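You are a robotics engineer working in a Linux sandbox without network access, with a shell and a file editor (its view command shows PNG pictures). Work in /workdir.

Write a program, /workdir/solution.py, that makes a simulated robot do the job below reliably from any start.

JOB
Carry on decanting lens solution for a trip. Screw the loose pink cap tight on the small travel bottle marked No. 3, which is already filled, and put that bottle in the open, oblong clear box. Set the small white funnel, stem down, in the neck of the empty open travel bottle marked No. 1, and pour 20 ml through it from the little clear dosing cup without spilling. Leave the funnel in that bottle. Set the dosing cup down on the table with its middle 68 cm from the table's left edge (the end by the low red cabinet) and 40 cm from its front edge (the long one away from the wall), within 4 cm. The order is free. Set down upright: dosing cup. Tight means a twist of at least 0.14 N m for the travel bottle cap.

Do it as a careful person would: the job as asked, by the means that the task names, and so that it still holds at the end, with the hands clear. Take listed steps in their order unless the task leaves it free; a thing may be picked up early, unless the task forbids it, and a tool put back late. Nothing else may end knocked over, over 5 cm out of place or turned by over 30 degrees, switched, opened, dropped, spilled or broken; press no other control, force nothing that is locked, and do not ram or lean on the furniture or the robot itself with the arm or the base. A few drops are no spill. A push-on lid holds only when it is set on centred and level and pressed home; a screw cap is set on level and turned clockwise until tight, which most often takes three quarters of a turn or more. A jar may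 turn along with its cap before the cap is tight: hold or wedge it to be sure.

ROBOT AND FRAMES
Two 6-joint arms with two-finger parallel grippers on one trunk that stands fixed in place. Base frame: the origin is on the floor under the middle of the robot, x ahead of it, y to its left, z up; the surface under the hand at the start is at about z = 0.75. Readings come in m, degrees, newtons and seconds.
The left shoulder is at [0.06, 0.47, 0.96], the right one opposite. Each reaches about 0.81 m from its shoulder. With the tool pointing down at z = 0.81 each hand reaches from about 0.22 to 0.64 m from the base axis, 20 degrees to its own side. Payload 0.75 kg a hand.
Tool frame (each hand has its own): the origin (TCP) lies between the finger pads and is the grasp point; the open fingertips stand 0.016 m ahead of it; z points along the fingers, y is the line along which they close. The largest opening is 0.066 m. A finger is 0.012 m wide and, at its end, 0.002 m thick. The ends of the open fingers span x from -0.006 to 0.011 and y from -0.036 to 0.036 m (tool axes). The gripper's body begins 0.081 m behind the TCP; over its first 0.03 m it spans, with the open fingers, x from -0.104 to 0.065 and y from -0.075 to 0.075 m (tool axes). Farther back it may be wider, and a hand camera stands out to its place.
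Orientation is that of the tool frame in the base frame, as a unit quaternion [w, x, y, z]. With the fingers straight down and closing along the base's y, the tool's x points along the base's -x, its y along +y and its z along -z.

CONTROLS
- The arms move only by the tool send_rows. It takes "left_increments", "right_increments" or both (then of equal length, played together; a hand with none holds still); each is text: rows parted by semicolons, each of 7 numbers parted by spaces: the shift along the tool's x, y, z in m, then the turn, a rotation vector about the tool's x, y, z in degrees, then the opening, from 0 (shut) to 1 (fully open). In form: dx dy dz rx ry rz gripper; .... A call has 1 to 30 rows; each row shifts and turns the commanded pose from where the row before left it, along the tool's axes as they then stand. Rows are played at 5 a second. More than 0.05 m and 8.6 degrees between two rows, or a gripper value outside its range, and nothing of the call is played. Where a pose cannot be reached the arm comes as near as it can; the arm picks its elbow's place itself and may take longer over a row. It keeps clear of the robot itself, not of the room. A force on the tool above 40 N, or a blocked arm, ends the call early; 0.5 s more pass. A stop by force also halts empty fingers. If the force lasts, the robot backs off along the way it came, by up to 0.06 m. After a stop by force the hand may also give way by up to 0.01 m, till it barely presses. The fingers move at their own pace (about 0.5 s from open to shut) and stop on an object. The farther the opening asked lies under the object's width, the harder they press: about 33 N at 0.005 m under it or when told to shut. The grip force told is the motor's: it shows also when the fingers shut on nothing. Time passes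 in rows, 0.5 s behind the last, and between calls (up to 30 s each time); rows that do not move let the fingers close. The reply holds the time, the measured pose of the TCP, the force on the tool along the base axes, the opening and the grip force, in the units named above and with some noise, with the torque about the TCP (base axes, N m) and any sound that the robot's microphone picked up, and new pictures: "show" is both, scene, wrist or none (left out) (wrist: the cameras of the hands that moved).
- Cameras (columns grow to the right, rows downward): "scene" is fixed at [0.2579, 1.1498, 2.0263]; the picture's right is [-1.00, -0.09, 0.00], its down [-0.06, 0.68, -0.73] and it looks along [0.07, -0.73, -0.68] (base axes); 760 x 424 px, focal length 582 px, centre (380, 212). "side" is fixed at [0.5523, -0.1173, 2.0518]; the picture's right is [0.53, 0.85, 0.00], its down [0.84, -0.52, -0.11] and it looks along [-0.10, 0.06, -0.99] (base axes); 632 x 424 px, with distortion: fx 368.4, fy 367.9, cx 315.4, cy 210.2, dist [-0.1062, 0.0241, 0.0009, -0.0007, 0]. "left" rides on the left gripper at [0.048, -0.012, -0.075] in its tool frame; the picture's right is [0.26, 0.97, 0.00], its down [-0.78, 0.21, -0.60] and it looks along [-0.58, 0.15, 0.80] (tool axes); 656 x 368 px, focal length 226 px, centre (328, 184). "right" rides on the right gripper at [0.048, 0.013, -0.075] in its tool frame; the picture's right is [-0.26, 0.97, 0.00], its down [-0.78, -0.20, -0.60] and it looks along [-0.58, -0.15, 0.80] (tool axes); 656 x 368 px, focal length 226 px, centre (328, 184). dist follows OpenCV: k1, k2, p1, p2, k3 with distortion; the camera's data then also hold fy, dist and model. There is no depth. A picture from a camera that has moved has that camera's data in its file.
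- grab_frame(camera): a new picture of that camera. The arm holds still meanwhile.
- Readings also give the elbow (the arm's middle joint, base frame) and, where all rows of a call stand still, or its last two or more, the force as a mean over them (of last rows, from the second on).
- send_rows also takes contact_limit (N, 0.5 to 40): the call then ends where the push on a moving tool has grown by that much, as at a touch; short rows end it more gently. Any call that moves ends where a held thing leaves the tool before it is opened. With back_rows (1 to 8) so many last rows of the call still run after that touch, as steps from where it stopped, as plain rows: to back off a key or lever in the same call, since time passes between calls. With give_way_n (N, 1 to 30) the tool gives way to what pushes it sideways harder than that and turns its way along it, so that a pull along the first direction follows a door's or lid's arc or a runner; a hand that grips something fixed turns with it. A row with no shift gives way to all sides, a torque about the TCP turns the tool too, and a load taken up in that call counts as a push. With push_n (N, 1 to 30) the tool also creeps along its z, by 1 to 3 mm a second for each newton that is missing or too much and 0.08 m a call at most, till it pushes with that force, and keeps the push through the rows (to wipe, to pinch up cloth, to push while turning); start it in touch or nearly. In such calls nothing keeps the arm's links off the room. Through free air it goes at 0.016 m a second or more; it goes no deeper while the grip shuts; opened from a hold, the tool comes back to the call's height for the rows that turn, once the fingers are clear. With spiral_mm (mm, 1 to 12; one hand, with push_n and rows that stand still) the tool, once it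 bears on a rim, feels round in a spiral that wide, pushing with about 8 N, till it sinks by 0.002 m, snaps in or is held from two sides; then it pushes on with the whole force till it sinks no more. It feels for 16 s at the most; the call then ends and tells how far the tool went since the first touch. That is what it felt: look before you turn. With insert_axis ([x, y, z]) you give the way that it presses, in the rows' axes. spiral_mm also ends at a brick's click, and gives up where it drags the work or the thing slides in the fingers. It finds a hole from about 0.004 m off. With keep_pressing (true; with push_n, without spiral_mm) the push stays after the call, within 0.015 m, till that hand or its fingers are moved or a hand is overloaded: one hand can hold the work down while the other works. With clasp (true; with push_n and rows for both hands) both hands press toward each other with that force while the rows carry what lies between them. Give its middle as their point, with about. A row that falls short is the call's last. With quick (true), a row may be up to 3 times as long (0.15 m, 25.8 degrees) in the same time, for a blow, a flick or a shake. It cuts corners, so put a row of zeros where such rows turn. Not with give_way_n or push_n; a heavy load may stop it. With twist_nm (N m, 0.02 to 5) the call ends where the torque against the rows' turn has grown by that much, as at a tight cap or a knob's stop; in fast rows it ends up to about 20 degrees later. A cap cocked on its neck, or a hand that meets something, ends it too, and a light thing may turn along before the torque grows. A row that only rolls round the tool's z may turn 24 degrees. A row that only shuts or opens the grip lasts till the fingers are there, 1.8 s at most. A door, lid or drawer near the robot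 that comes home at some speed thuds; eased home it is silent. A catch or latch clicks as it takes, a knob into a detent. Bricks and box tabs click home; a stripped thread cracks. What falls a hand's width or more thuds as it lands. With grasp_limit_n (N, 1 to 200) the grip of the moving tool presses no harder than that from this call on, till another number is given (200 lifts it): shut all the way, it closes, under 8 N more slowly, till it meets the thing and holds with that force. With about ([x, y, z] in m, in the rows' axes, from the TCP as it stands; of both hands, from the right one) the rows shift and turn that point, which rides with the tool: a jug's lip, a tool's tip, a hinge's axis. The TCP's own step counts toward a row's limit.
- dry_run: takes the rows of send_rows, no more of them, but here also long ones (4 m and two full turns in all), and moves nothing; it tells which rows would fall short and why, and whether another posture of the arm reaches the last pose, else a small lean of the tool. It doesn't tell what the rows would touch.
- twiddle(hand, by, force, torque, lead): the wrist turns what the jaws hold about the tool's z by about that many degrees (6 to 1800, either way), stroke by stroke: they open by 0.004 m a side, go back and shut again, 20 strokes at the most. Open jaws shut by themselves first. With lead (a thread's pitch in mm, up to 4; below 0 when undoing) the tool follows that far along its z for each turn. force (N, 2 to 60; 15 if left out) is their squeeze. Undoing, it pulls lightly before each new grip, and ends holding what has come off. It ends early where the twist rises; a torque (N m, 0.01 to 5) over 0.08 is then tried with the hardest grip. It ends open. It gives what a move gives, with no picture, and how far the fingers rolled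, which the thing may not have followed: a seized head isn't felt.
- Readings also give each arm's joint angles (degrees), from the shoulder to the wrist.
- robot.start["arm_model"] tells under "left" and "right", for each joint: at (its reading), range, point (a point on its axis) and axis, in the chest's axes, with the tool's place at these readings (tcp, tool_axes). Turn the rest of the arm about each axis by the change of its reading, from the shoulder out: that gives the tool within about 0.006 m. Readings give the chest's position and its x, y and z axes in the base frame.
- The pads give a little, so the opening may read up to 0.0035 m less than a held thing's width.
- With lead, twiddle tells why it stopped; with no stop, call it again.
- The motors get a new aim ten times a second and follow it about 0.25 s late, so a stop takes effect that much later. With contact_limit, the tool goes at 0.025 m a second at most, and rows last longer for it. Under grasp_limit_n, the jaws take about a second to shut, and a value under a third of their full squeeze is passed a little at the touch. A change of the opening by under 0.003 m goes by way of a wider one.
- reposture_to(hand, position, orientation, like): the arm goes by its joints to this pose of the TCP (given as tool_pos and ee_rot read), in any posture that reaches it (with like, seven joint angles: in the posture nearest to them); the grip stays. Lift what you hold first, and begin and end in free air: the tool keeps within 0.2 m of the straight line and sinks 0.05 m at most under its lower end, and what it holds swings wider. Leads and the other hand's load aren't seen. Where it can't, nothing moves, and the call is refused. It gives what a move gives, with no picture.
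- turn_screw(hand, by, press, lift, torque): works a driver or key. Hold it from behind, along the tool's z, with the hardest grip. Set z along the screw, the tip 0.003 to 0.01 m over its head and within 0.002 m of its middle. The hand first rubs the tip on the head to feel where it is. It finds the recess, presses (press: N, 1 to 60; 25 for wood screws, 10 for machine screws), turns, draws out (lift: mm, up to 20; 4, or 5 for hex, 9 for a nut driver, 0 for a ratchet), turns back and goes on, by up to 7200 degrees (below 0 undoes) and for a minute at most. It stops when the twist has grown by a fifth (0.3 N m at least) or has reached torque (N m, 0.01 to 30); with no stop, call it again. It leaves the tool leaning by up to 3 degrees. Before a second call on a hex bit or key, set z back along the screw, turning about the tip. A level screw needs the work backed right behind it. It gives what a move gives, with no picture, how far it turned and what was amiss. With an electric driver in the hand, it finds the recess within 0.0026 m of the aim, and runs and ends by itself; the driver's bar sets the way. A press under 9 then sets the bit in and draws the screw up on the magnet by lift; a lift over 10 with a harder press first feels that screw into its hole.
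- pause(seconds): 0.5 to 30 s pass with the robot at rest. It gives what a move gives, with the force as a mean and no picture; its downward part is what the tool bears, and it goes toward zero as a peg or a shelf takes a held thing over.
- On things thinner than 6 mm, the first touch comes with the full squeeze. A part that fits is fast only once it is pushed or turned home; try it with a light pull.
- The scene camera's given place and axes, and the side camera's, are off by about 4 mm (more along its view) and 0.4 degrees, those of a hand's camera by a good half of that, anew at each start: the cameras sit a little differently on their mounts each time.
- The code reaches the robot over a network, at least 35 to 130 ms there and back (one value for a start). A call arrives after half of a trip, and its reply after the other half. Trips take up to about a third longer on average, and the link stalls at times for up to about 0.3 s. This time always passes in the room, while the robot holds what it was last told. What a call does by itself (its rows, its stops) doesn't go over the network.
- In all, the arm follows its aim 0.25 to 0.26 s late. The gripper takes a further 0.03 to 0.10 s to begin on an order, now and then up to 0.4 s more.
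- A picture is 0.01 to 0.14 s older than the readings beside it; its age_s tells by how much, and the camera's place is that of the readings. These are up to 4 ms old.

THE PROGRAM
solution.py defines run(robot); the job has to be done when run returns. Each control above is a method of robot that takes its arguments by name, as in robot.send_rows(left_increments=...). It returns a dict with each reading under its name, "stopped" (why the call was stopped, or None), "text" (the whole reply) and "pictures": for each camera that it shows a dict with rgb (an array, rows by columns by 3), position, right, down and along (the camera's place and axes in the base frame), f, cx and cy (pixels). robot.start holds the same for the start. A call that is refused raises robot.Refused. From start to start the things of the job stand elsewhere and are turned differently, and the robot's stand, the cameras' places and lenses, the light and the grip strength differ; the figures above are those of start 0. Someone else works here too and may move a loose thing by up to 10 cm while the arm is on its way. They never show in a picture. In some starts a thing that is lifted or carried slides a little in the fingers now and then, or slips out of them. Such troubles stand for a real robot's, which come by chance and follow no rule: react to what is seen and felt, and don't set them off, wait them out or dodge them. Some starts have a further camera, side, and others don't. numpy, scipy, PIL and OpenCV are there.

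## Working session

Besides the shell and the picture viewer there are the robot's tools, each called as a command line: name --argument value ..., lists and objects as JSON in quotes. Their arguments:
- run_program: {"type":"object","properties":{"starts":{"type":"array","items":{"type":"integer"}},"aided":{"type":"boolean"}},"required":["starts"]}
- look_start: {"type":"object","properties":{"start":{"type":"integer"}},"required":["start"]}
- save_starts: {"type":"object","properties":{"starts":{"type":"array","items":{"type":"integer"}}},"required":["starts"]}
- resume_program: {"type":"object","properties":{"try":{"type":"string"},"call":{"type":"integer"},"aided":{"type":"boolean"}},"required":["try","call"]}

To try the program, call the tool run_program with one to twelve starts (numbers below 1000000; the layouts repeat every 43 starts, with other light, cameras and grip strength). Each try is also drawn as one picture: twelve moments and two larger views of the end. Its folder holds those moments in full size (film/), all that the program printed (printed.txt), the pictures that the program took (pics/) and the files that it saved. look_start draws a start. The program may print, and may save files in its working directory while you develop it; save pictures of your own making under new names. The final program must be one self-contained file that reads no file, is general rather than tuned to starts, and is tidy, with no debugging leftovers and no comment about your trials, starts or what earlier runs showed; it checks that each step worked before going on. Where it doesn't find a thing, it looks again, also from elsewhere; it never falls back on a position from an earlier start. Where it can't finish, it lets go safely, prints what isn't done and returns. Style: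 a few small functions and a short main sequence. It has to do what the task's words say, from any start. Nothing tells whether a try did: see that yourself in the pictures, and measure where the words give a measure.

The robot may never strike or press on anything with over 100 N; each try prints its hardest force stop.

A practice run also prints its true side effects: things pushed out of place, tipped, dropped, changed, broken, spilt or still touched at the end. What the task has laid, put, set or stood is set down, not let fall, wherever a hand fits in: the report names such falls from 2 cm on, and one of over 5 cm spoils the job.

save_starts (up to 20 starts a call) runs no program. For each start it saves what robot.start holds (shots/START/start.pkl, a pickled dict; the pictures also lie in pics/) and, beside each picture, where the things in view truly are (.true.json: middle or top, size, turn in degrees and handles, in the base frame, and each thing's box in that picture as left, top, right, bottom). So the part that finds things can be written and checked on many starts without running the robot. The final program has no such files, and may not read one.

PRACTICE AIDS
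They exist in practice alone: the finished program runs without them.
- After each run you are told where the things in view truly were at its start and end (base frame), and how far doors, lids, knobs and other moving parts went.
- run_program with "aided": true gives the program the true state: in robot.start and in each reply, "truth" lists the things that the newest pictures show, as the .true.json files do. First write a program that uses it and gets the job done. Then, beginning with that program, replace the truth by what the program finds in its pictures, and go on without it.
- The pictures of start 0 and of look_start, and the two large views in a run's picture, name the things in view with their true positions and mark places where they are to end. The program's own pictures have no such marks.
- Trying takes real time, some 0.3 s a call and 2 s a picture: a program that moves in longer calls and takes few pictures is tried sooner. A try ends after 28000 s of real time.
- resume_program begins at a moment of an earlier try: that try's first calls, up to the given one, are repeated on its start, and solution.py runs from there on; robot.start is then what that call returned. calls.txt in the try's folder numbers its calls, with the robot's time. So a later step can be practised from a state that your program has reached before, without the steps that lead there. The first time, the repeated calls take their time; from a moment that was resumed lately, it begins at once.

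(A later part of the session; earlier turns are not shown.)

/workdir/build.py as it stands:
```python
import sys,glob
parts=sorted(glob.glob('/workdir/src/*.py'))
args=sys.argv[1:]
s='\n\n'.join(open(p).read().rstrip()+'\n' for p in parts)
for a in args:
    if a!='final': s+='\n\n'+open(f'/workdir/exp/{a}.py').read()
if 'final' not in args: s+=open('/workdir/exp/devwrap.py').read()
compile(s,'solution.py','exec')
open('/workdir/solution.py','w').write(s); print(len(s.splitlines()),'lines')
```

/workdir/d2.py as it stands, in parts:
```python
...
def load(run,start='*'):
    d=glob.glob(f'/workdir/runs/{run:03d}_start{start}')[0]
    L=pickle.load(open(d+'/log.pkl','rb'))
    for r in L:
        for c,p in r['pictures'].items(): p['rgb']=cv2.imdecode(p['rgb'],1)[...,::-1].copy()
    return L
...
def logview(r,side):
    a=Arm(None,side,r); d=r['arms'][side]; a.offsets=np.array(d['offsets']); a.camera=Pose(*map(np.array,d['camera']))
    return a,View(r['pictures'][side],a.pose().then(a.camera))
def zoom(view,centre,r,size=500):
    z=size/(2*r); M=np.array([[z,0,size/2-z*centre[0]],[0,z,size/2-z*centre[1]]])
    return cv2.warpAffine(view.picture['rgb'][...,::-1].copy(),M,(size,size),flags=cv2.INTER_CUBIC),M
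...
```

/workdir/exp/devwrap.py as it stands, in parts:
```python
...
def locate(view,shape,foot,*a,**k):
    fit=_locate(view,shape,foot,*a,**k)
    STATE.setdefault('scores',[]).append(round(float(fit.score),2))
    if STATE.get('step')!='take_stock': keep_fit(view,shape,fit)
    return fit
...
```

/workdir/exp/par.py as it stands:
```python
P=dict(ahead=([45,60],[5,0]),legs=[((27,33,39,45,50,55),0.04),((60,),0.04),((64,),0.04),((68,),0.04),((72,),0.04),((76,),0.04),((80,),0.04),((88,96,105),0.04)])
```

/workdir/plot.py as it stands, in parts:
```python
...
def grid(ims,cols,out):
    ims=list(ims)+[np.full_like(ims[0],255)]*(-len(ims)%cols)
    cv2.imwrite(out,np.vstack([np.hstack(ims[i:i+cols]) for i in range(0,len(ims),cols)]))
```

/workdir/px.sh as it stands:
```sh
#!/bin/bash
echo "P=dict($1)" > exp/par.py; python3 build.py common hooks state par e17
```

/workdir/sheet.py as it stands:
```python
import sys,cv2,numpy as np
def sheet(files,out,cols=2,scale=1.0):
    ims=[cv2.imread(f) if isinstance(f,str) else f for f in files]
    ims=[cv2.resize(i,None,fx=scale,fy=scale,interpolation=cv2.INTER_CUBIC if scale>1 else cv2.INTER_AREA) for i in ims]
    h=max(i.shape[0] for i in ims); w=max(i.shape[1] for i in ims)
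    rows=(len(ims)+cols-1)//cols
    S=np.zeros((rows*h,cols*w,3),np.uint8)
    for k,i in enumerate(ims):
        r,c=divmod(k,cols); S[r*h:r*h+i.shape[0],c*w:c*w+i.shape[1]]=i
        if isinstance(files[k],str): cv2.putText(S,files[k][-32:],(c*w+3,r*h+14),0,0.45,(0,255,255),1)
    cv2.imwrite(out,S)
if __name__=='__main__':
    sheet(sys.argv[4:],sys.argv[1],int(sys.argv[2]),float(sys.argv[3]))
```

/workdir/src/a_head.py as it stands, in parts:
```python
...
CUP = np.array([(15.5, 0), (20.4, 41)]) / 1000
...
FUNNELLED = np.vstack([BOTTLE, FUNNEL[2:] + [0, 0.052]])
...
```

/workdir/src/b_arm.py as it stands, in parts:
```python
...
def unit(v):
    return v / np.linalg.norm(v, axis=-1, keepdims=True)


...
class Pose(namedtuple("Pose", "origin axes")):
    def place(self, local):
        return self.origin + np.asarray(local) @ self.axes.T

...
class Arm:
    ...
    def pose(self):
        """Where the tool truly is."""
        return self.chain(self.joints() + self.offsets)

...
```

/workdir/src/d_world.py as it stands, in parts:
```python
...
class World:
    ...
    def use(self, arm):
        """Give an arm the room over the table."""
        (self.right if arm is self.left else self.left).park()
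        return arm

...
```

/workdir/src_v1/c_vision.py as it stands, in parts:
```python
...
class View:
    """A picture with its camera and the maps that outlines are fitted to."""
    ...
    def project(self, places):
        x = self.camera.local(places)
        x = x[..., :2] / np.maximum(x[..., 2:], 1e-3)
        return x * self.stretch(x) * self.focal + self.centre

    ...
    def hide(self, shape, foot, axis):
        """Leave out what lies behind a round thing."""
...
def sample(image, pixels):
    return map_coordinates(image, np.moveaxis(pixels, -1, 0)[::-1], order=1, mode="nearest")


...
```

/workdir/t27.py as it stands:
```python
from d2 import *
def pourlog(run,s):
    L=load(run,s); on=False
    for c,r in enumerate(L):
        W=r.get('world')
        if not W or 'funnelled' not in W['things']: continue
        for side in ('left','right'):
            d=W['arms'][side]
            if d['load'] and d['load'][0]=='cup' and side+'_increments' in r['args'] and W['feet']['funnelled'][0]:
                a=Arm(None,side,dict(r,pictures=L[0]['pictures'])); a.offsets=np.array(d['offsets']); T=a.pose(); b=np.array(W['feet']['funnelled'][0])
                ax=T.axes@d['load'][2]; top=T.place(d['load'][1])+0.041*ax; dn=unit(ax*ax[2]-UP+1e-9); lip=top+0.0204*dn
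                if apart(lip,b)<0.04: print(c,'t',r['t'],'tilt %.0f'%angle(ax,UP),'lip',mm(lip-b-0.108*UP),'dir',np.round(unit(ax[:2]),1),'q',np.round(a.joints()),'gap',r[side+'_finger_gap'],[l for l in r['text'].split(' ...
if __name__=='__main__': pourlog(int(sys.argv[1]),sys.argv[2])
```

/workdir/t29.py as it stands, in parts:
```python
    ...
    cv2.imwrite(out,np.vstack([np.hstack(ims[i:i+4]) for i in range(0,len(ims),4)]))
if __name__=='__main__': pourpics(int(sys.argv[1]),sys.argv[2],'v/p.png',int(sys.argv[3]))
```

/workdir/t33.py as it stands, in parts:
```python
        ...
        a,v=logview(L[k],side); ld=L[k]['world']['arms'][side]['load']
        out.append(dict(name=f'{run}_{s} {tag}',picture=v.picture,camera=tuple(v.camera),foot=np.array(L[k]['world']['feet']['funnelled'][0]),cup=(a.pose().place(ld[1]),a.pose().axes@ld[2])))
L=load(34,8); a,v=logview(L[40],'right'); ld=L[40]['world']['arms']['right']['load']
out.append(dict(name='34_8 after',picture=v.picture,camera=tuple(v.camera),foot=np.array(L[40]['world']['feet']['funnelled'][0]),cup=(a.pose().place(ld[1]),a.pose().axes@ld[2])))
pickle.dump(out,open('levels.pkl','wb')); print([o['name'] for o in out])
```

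View /workdir/v/p.png

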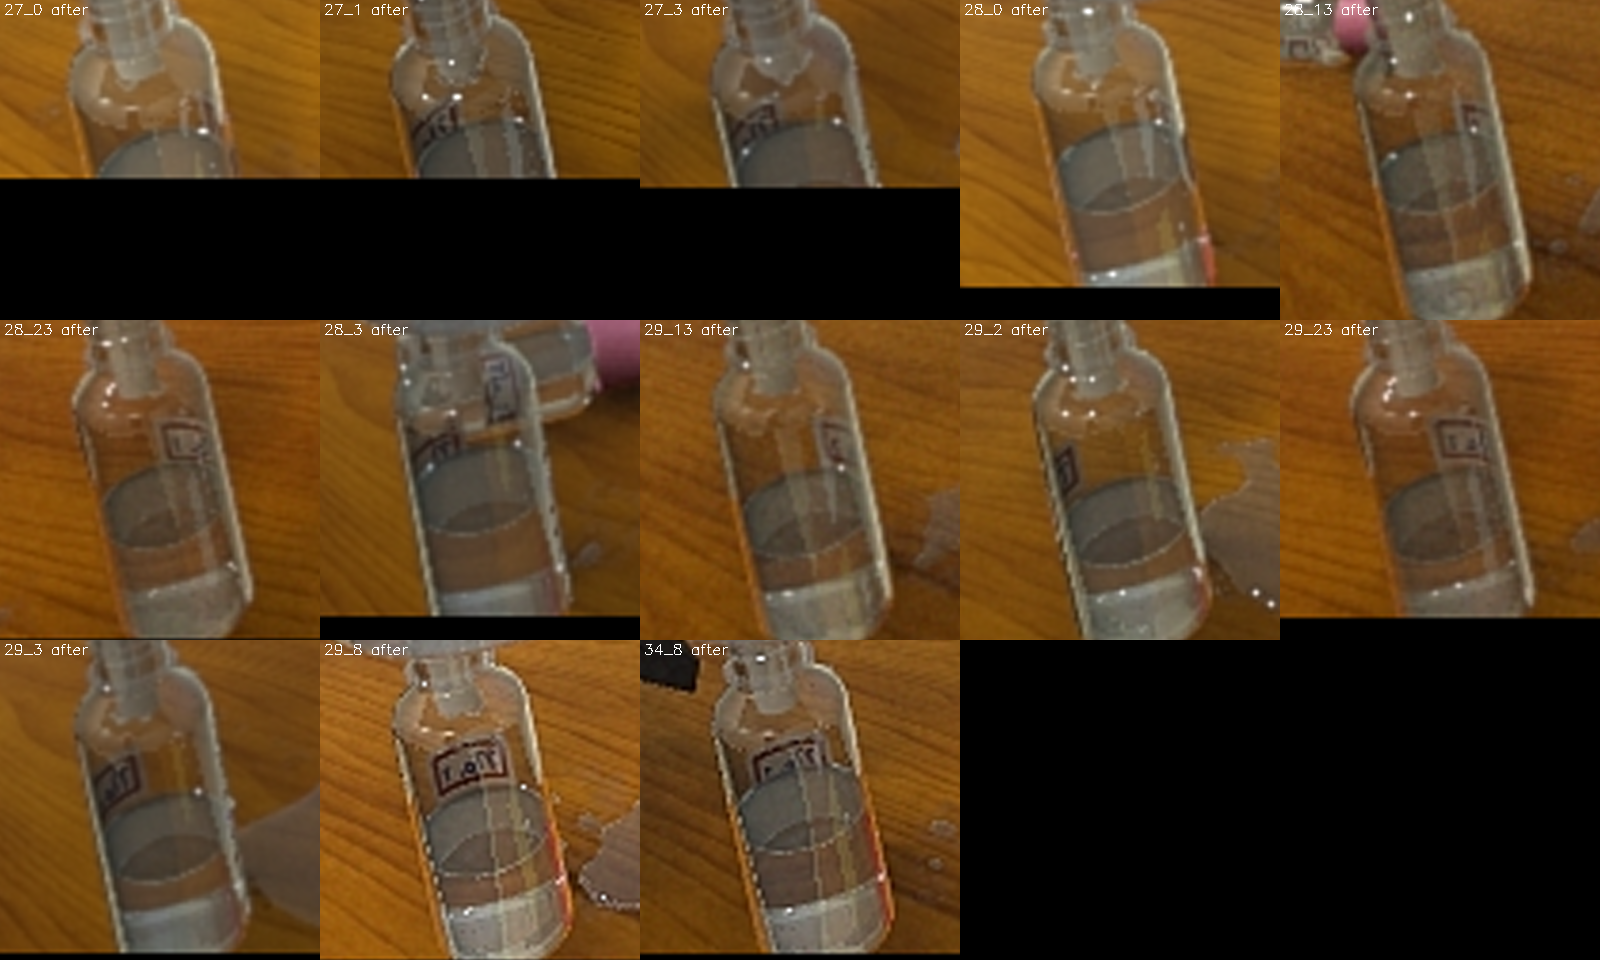

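```bash
cd /workdir; cat > t35.py <<'E'
from d2 import *
import matplotlib; matplotlib.use('Agg'); import matplotlib.pyplot as plt
O=pickle.load(open('levels.pkl','rb'))
O=[o for o in O if not o['name'].startswith('27')]
fig,ax=plt.subplots(4,5,figsize=(17,11)); ax=ax.ravel()
for o,p in zip(O,ax):
    v=View(o['picture'],Pose(*o['camera'])); v.hide(CUP,*o['cup']); fit=locate(v,FUNNELLED,o['foot'],span=0.006)
    H=np.arange(0.002,0.045,0.0002); across=unit(np.cross(fit.axis,v.camera.origin-fit.foot)); toward=np.cross(across,fit.axis)
    turns=np.linspace(-0.9,0.9,25)[:,None]
    for sgn,name in ((1,'near'),(-1,'far')):
        ring=0.0155*(sgn*np.cos(turns)*toward+np.sin(turns)*across)
        px=v.project(fit.foot+H[:,None,None]*fit.axis+ring)
        p.plot(H*1e3,sample(v.shade,px).mean(1),label=name)
        if sgn<0: p.plot(H*1e3,100*sample(v.rgb[...,2]/(v.rgb[...,0]+1),px).mean(1),label='b/r')
    p.set_title(o['name']); p.grid()
plt.tight_layout(); plt.savefig('v/p.png',dpi=90)
E
python3 t35.py
```

```text
Traceback (most recent call last):
  File "/workdir/t35.py", line 2, in <module>
    import matplotlib; matplotlib.use('Agg'); import matplotlib.pyplot as plt
    ^^^^^^^^^^^^^^^^^
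ModuleNotFoundError: No module named 'matplotlib'
```

View /workdir/v/p.png

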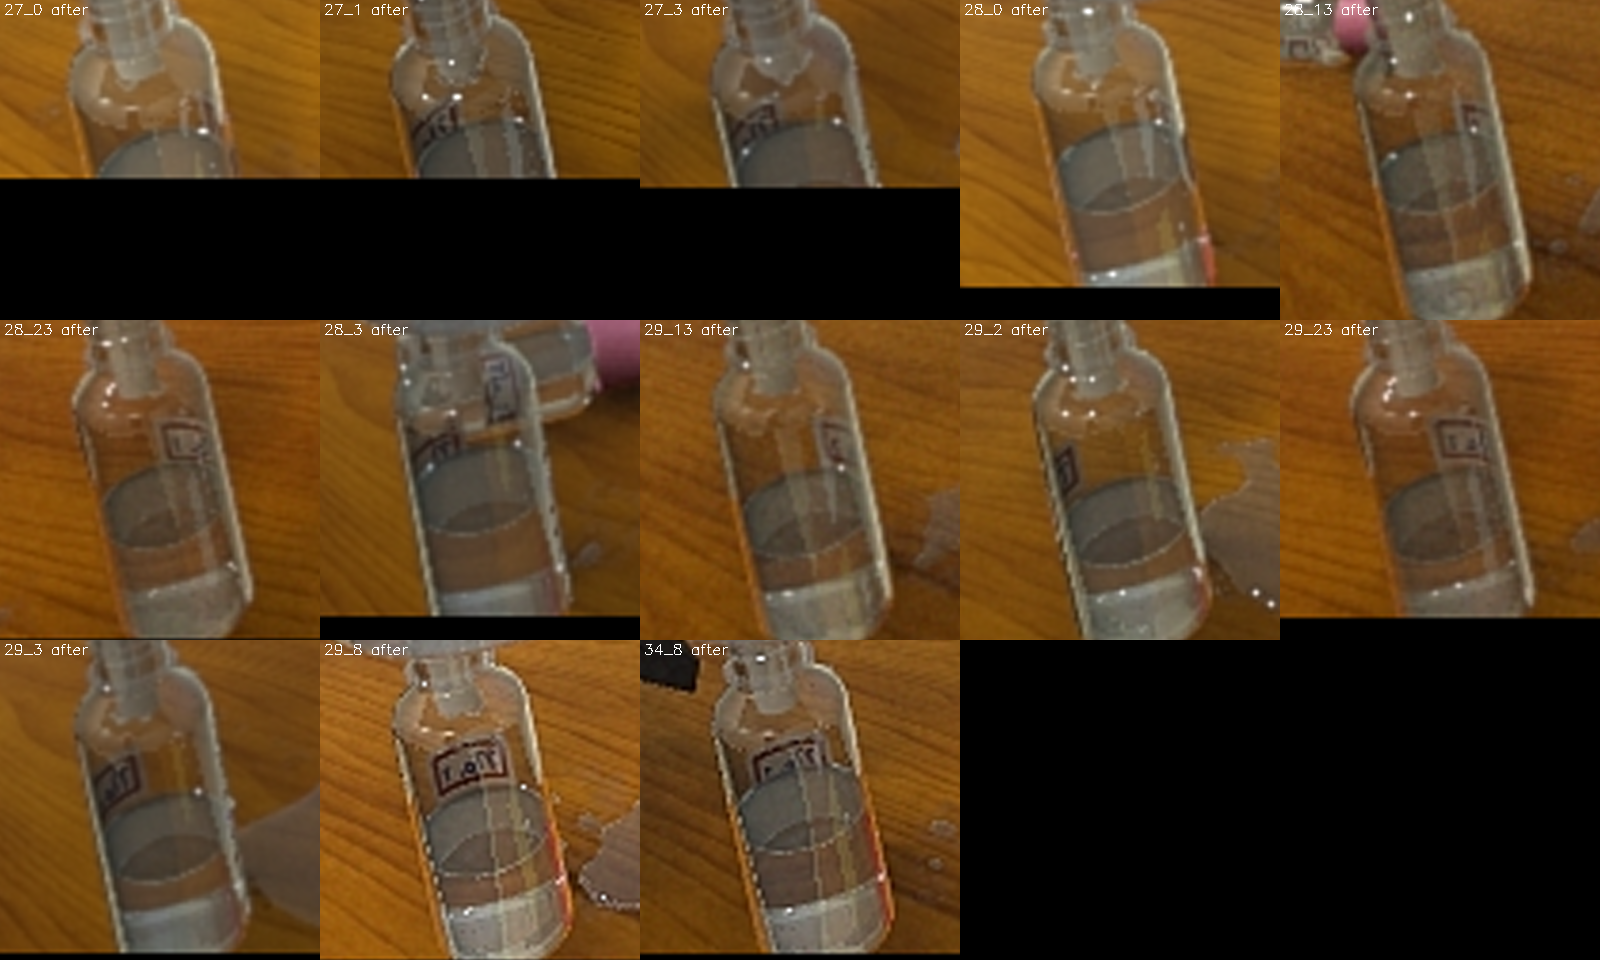

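```bash
cd /workdir; cat > t35.py <<'E'
from d2 import *
O=pickle.load(open('levels.pkl','rb'))
O=[o for o in O if not o['name'].startswith('27') and ('after' in o['name'] or o['name'][:4] in('28_0','29_8'))]
ims=[]
for o in O:
    v=View(o['picture'],Pose(*o['camera'])); v.hide(CUP,*o['cup']); fit=locate(v,FUNNELLED,o['foot'],span=0.006)
    H=np.arange(0.0,0.048,0.0002); across=unit(np.cross(fit.axis,v.camera.origin-fit.foot)); toward=np.cross(across,fit.axis)
    turns=np.linspace(-0.9,0.9,25)[:,None]; im=np.full((240,336,3),255,np.uint8)
    for k in range(0,48,5): cv2.line(im,(k*7,0),(k*7,240),(200,200,200) if k%10 else (150,150,150))
    def pl(y,col): cv2.polylines(im,[np.c_[H*7000,240-1.8*y].astype(np.int32)],0,col)
    for sgn,col in ((1,(0,0,255)),(-1,(255,0,0))):
        ring=0.0155*(sgn*np.cos(turns)*toward+np.sin(turns)*across)
        px=v.project(fit.foot+H[:,None,None]*fit.axis+ring)
        pl(sample(v.shade,px).mean(1),col)
        if sgn<0: pl(100*sample(v.rgb[...,2]/(v.rgb[...,0]+1),px).mean(1),(0,150,0))
    cv2.putText(im,o['name'],(3,14),0,0.5,(0,0,0),1); ims.append(im)
cv2.imwrite('v/p.png',np.vstack([np.hstack(ims[i:i+4]) for i in range(0,len(ims),4)]))
E
python3 t35.py; grep -h -o 'spilled [0-9]* ml' runs/02[89]*/printed.txt
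```

```text
(no output)
```

View /workdir/v/p.png

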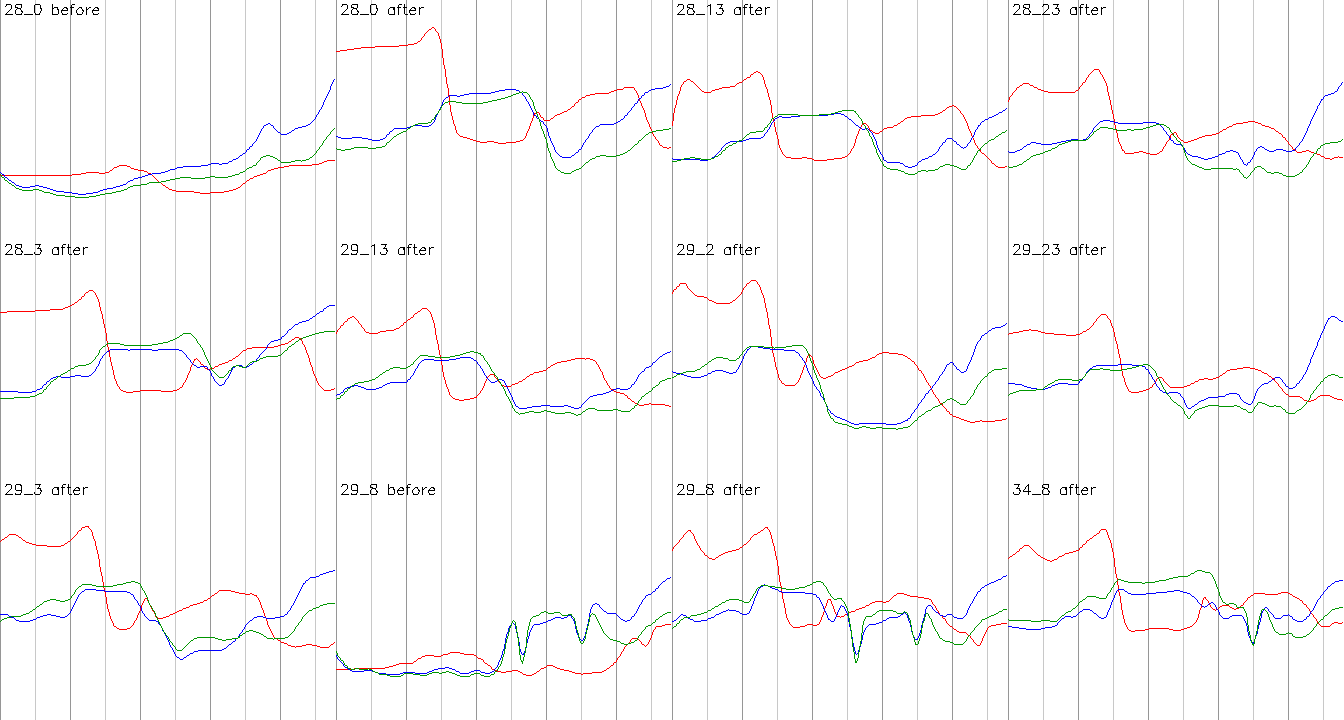

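```bash
cd /workdir; ./px.sh "watch=0,dwell=10,ahead=([45,60],[13,8]),legs=[((27,33,39,45),0.04),((50,55,60),0.04),((65,70),0.04)]"
```

```text
1449 lines
```

resume_program --try "029_start8" --call 226 --aided true

```text
start 8: the program ran to its end; ended at 577 s after 23 calls; force stops 0; side effects: dosing cup is still touched; picture: runs/035_start8/film.png
truly, at the start (base frame, m): travel bottle middle [0.492, 0.197, 0.79], turned 48.0 degrees; travel box middle [0.535, -0.078, 0.78], turned -4.0 degrees; small funnel middle [0.247, 0.188, 0.778], turned -153.0 degrees; travel bottle middle [0.347, -0.026, 0.79], turned 146.0 degrees; dosing cup middle [0.478, -0.246, 0.771], turned 8.0 degrees; table top [0.665, -0.02, 0.75], turned -90.0 degrees; travel bottle cap middle [0.38, 0.19, 0.761], turned -90.0 degrees
truly, at the end (base frame, m): travel bottle middle [0.54, -0.075, 0.794], turned -112.0 degrees; travel box middle [0.535, -0.078, 0.78], turned -4.0 degrees; small funnel middle [0.347, -0.026, 0.833], turned -154.0 degrees; travel bottle middle [0.347, -0.026, 0.79], turned 146.0 degrees; dosing cup middle [0.276, -0.132, 0.898], turned 37.0 degrees; table top [0.665, -0.02, 0.75], turned -90.0 degrees; travel bottle cap middle [0.54, -0.075, 0.827], turned -79.0 degrees
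[8 t539] 45 miss [ 0.5 -0.9 -1.6] tilt 44.6 44
[11 t548] 60 miss [-0.8 -0.3 -1.4] tilt 59.7 59
[14 t555] 70 miss [-0.8  0.3 -1.8] tilt 70.0 70
```

```bash
cd /workdir; ./px.sh "watch=0,dwell=10,side=8,ahead=([45,60],[5,2]),legs=[((27,33,39,45),0.04),((50,55,60),0.04),((65,70),0.04)]"
```

```text
1449 lines
```

resume_program --try "029_start8" --call 226 --aided true

```text
start 8: the program ran to its end; ended at 578 s after 24 calls; force stops 0; side effects: dosing cup is still touched; picture: runs/036_start8/film.png
truly, at the start (base frame, m): travel bottle middle [0.492, 0.197, 0.79], turned 48.0 degrees; travel box middle [0.535, -0.078, 0.78], turned -4.0 degrees; small funnel middle [0.247, 0.188, 0.778], turned -153.0 degrees; travel bottle middle [0.347, -0.026, 0.79], turned 146.0 degrees; dosing cup middle [0.478, -0.246, 0.771], turned 8.0 degrees; table top [0.665, -0.02, 0.75], turned -90.0 degrees; travel bottle cap middle [0.38, 0.19, 0.761], turned -90.0 degrees
truly, at the end (base frame, m): travel bottle middle [0.54, -0.075, 0.794], turned -112.0 degrees; travel box middle [0.535, -0.078, 0.78], turned -4.0 degrees; small funnel middle [0.347, -0.026, 0.833], turned -154.0 degrees; travel bottle middle [0.347, -0.026, 0.79], turned 146.0 degrees; dosing cup middle [0.275, -0.132, 0.897], turned 37.0 degrees; table top [0.665, -0.02, 0.75], turned -90.0 degrees; travel bottle cap middle [0.54, -0.075, 0.827], turned -79.0 degrees
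[9 t541] 45 miss [-0.6  0.5 -0.1] tilt 44.8 44
[12 t549] 60 miss [-0.9  0.2 -1.2] tilt 60.0 60
[15 t556] 70 miss [ 0.5 -1.2 -1.3] tilt 69.8 69
```

```bash
cd /workdir; ./px.sh "watch=0,dwell=10,side=-8,ahead=([45,60],[5,2]),legs=[((27,33,39,45),0.04),((50,55,60),0.04),((65,70),0.04)]"
```

```text
1449 lines
```

resume_program --try "029_start8" --call 226 --aided true

```text
start 8: the program ran to its end; ended at 577 s after 23 calls; force stops 0; side effects: dosing cup is still touched; picture: runs/037_start8/film.png
truly, at the start (base frame, m): travel bottle middle [0.492, 0.197, 0.79], turned 48.0 degrees; travel box middle [0.535, -0.078, 0.78], turned -4.0 degrees; small funnel middle [0.247, 0.188, 0.778], turned -153.0 degrees; travel bottle middle [0.347, -0.026, 0.79], turned 146.0 degrees; dosing cup middle [0.478, -0.246, 0.771], turned 8.0 degrees; table top [0.665, -0.02, 0.75], turned -90.0 degrees; travel bottle cap middle [0.38, 0.19, 0.761], turned -90.0 degrees
truly, at the end (base frame, m): travel bottle middle [0.54, -0.075, 0.794], turned -112.0 degrees; travel box middle [0.535, -0.078, 0.78], turned -4.0 degrees; small funnel middle [0.347, -0.026, 0.833], turned -154.0 degrees; travel bottle middle [0.347, -0.026, 0.79], turned 146.0 degrees; dosing cup middle [0.274, -0.135, 0.9], turned 39.0 degrees; table top [0.665, -0.02, 0.75], turned -90.0 degrees; travel bottle cap middle [0.54, -0.075, 0.827], turned -79.0 degrees
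[8 t539] 45 miss [ 1.2 -0.4  0.1] tilt 45.0 45
[11 t548] 60 miss [-1.1 -0.8 -2.5] tilt 59.8 59
[14 t555] 70 miss [ 0.1 -0.7 -2.3] tilt 70.2 70
```

```bash
cd /workdir; cat > t36.py <<'E'
from d2 import *
def level(v,fit):
    H=np.arange(0.008,0.04,0.0002); across=unit(np.cross(fit.axis,v.camera.origin-fit.foot)); toward=np.cross(across,fit.axis)
    turns=np.linspace(-0.9,0.9,25)[:,None]
    near,far=(v.project(fit.foot+H[:,None,None]*fit.axis+0.0155*(s*np.cos(turns)*toward+np.sin(turns)*across)) for s in (1,-1))
    near,far=sample(v.shade,near).mean(1),100*sample(v.rgb[...,2]/(v.rgb[...,0]+1),far).mean(1)
    sc=2*near[10:-10]-1.5*near[:-20]-0.5*near[17:-3]+0.5*(far[:-20]-far[20:])
    return H[10+sc.argmax()],sc.max()
if __name__=='__main__':
  ims=[]
  for run in sys.argv[1:]:
    L=load(int(run)); C=[c for c,x in enumerate(L) if c and ('left' in x['pictures'] or 'right' in x['pictures'])]
    c=[c for c in C if 'right' in L[c]['pictures']][-1]; a,v=logview(L[c],'right'); W=L[c]['world']; ld=W['arms']['right']['load']; v.hide(CUP,a.pose().place(ld[1]),a.pose().axes@ld[2])
    foot=np.array(W['feet']['funnelled'][0]); h,s=level(v,locate(v,FUNNELLED,foot,span=0.006))
    a,v=logview(L[C[-1]],'left'); im,M=zoom(v,v.project(foot+[0,0,0.01]),95,400); im=cv2.rotate(im,cv2.ROTATE_180)
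    cv2.putText(im,f"{run} level {h*1e3:.1f} ({s:.0f})",(3,14),0,0.5,(255,255,255),1); ims.append(im)
  cv2.imwrite('v/p.png',np.hstack(ims))
E
python3 t36.py 34 35 36 37
```

```text
(no output)
```

View /workdir/v/p.png

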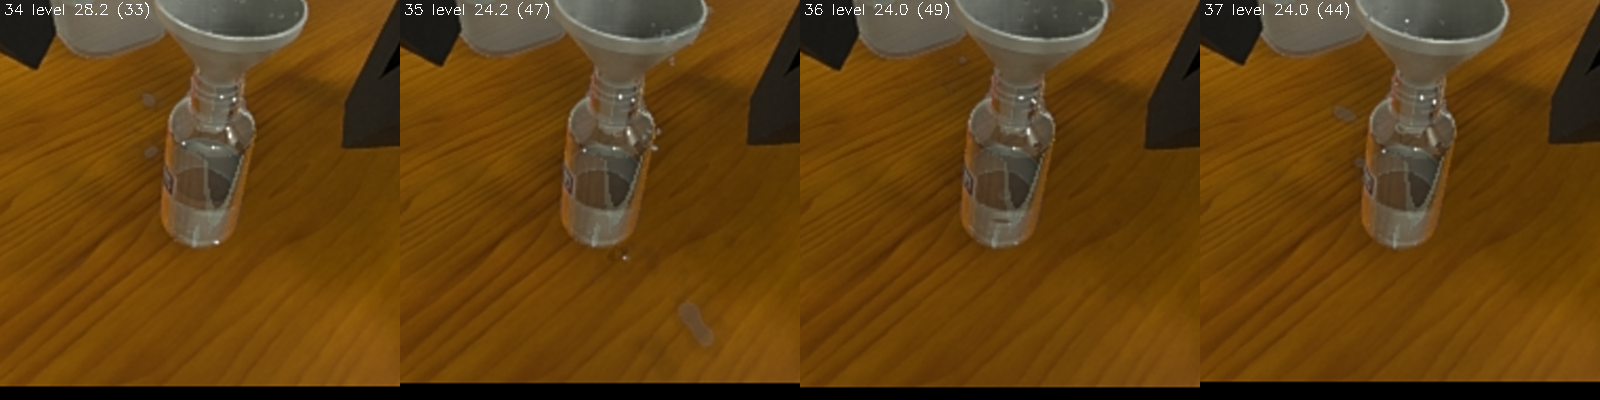

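```bash
cd /workdir; for s in 3 2 13; do echo start $s; python3 t27.py 29 $s | awk 'NR%3==1' | cut -c1-105 | head -9; done; python3 - <<'E'
import pickle,numpy as np
A=pickle.load(open('/workdir/layouts.pkl','rb')); print(type(A), A[0] if not isinstance(A,dict) else list(A.items())[0])
E
sed -n 1,25p tplan.py
```

```text
start 3
410 t 795.2 tilt 1 lip [ 4.6 18.5 55.5] dir [0.3 1. ] q [ 56.  23. 108.   2.  -3.   4.] gap 0.0331 []
413 t 801.6 tilt 8 lip [-3.4  3.4 58.2] dir [-0.9  0.5] q [ 54.  23. 107.   2.  -4.  -5.] gap 0.0331 []
416 t 811.7 tilt 26 lip [12.4 -6.5 42.7] dir [-0.9  0.5] q [ 52.  24. 106.   4.  -4. -29.] gap 0.0331 []
419 t 817.7 tilt 33 lip [14.5 -6.1 37.7] dir [-0.9  0.4] q [ 52.  25. 106.   6.  -4. -39.] gap 0.0331 []
422 t 825.4 tilt 44 lip [14. -4. 33.] dir [-0.9  0.3] q [ 52.  25. 105.   2.  -4. -50.] gap 0.0331 []
425 t 831.0 tilt 49 lip [13.  -4.4 27.9] dir [-1.   0.3] q [ 52.  25. 105.   4.  -4. -59.] gap 0.0331 []
428 t 838.6 tilt 60 lip [13.9 -2.7 25.1] dir [-1.   0.2] q [ 53.  26. 104.   5.  -4. -74.] gap 0.0331 []
431 t 844.6 tilt 66 lip [13.3 -2.9 21.6] dir [-1.   0.1] q [ 53.  26. 104.   3.  -3. -80.] gap 0.0331 []
434 t 853.5 tilt 78 lip [13.2 -0.9 19.6] dir [-1.  0.] q [ 53.  26. 103.   4.  -3. -97.] gap 0.0331 []
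start 2
512 t 883.0 tilt 0 lip [-8.5 16.3 60.4] dir [-0.4  0.9] q [ 50.  16. 119.  -1. -12.  -1.] gap 0.0335 []
515 t 892.0 tilt 16 lip [ 8.7 -5.6 51.5] dir [-0.8  0.6] q [ 46.  18. 118.  -0. -13. -22.] gap 0.0335 []
518 t 899.2 tilt 26 lip [11.3 -8.  44.3] dir [-0.8  0.6] q [ 46.  18. 118.  -1. -13. -33.] gap 0.0335 []
521 t 907.2 tilt 38 lip [10.5 -7.6 32.6] dir [-0.8  0.5] q [ 46.  19. 118.   0. -13. -50.] gap 0.0335 []
524 t 913.0 tilt 44 lip [11.5 -7.2 29.6] dir [-0.9  0.5] q [ 46.  20. 117.  -0. -13. -56.] gap 0.0335 []
527 t 920.6 tilt 55 lip [11.1 -4.7 25.7] dir [-0.9  0.4] q [ 46.  20. 116.  -0. -13. -70.] gap 0.0335 []
530 t 926.2 tilt 60 lip [12.  -5.2 23.8] dir [-0.9  0.4] q [ 46.  20. 116.   1. -12. -78.] gap 0.0335 []
533 t 934.7 tilt 71 lip [11.1 -3.  21.2] dir [-1.   0.3] q [ 47.  20. 115.   0. -11. -93.] gap 0.0335 []
536 t 940.9 tilt 78 lip [12.4 -3.4 19.3] dir [-1.   0.2] q [  47.   20.  115.    1.  -11. -103.] gap 0.03
start 13
327 t 634.2 tilt 0 lip [ -9.7 -18.3  61.7] dir [-0.4 -0.9] q [ 58.   4. 138.  -0. -17.  -5.] gap 0.0331 [
330 t 642.9 tilt 16 lip [10.3 -5.1 52.4] dir [-0.9  0.5] q [ 53.   6. 137.  -0. -18. -25.] gap 0.0331 []
333 t 650.0 tilt 26 lip [12.2 -5.4 46. ] dir [-0.9  0.5] q [ 53.   6. 137.  -0. -18. -37.] gap 0.0331 []
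336 t 657.7 tilt 38 lip [11.4 -3.8 34.1] dir [-0.9  0.4] q [ 53.   8. 136.  -1. -19. -52.] gap 0.0331 []
339 t 663.2 tilt 44 lip [12.5 -2.9 32.4] dir [-0.9  0.4] q [ 53.   8. 136.  -0. -19. -59.] gap 0.0331 []
342 t 670.7 tilt 55 lip [13.4 -2.4 28. ] dir [-1.   0.3] q [ 53.   8. 135.  -0. -19. -73.] gap 0.0331 []
345 t 676.2 tilt 60 lip [13.1 -1.9 24.9] dir [-1.   0.2] q [ 53.   8. 135.  -0. -18. -80.] gap 0.0331 []
348 t 684.5 tilt 72 lip [13.4 -0.6 23.4] dir [-1.   0.1] q [ 54.   8. 134.  -0. -18. -96.] gap 0.0331 []
351 t 690.8 tilt 78 lip [13.5  0.6 22.2] dir [-1.  0.] q [  54.    8.  134.   -0.  -17. -105.] gap 0.0331
<class 'dict'> (0, {'cap': array([0.33, 0.19]), 'b3': array([0.542, 0.259]), 'b1': array([ 0.365, -0.044]), 'funnel': array([0.454, 0.057]), 'cup': array([ 0.443, -0.332]), 'box': array([ 0.586, -0.027]), 'goal': array([ 0.565, -0.23 ]), 'yaw': 80.0})
exec(open("d2.py").read())
import time
A=pickle.load(open('layouts.pkl','rb')); L0=load(18,0)[0]
class R: start=L0
def world(P):
    w=World(R)
    for t,k in zip(w.things,('cap','b3','b1','funnel','cup')): t.stand(P[k])
    w.box=np.r_[P['box'],P['yaw']]; w.corner=P['cap']+[-.165,.26]; w.bare=(GRID[...,0]<P['cap'][0]+0.38)&(GRID[...,1]>P['cap'][1]-0.68)&(GRID[...,1]<P['cap'][1]+0.25)
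    for a in w.arms: a.aim[5]=0
    return w
def name(g): return '%s%.0f%s'%(g.arm.side[0],angle(g.up,-UP),'' if not g.roll else '/%d'%g.roll)
OUT=[]
def pick(world,grip,thing):
    OUT.append(thing.name.split()[-1][:3]+':'+name(grip)); grip.arm.load=Load(thing,-thing.waist*grip.up,grip.up); grip.arm.at=thing.foot; thing.foot=None; grip.arm.roll=grip.roll
def set_down(world,arm,foot):
    OUT.append('->%.0f'%(100*apart(arm.at,foot))); arm.load.thing.stand(foot); arm.load=None
World.sees=lambda *a:True
Arm.view=lambda a:None
Arm.pose=lambda a:Pose(a.at,np.eye(3))
class Done(Exception): pass
_take=take
def take(*a):
    w.arm=_take(*a); raise Done
def upto(step):
  for w.least_bend in (50,44,38,32):
```

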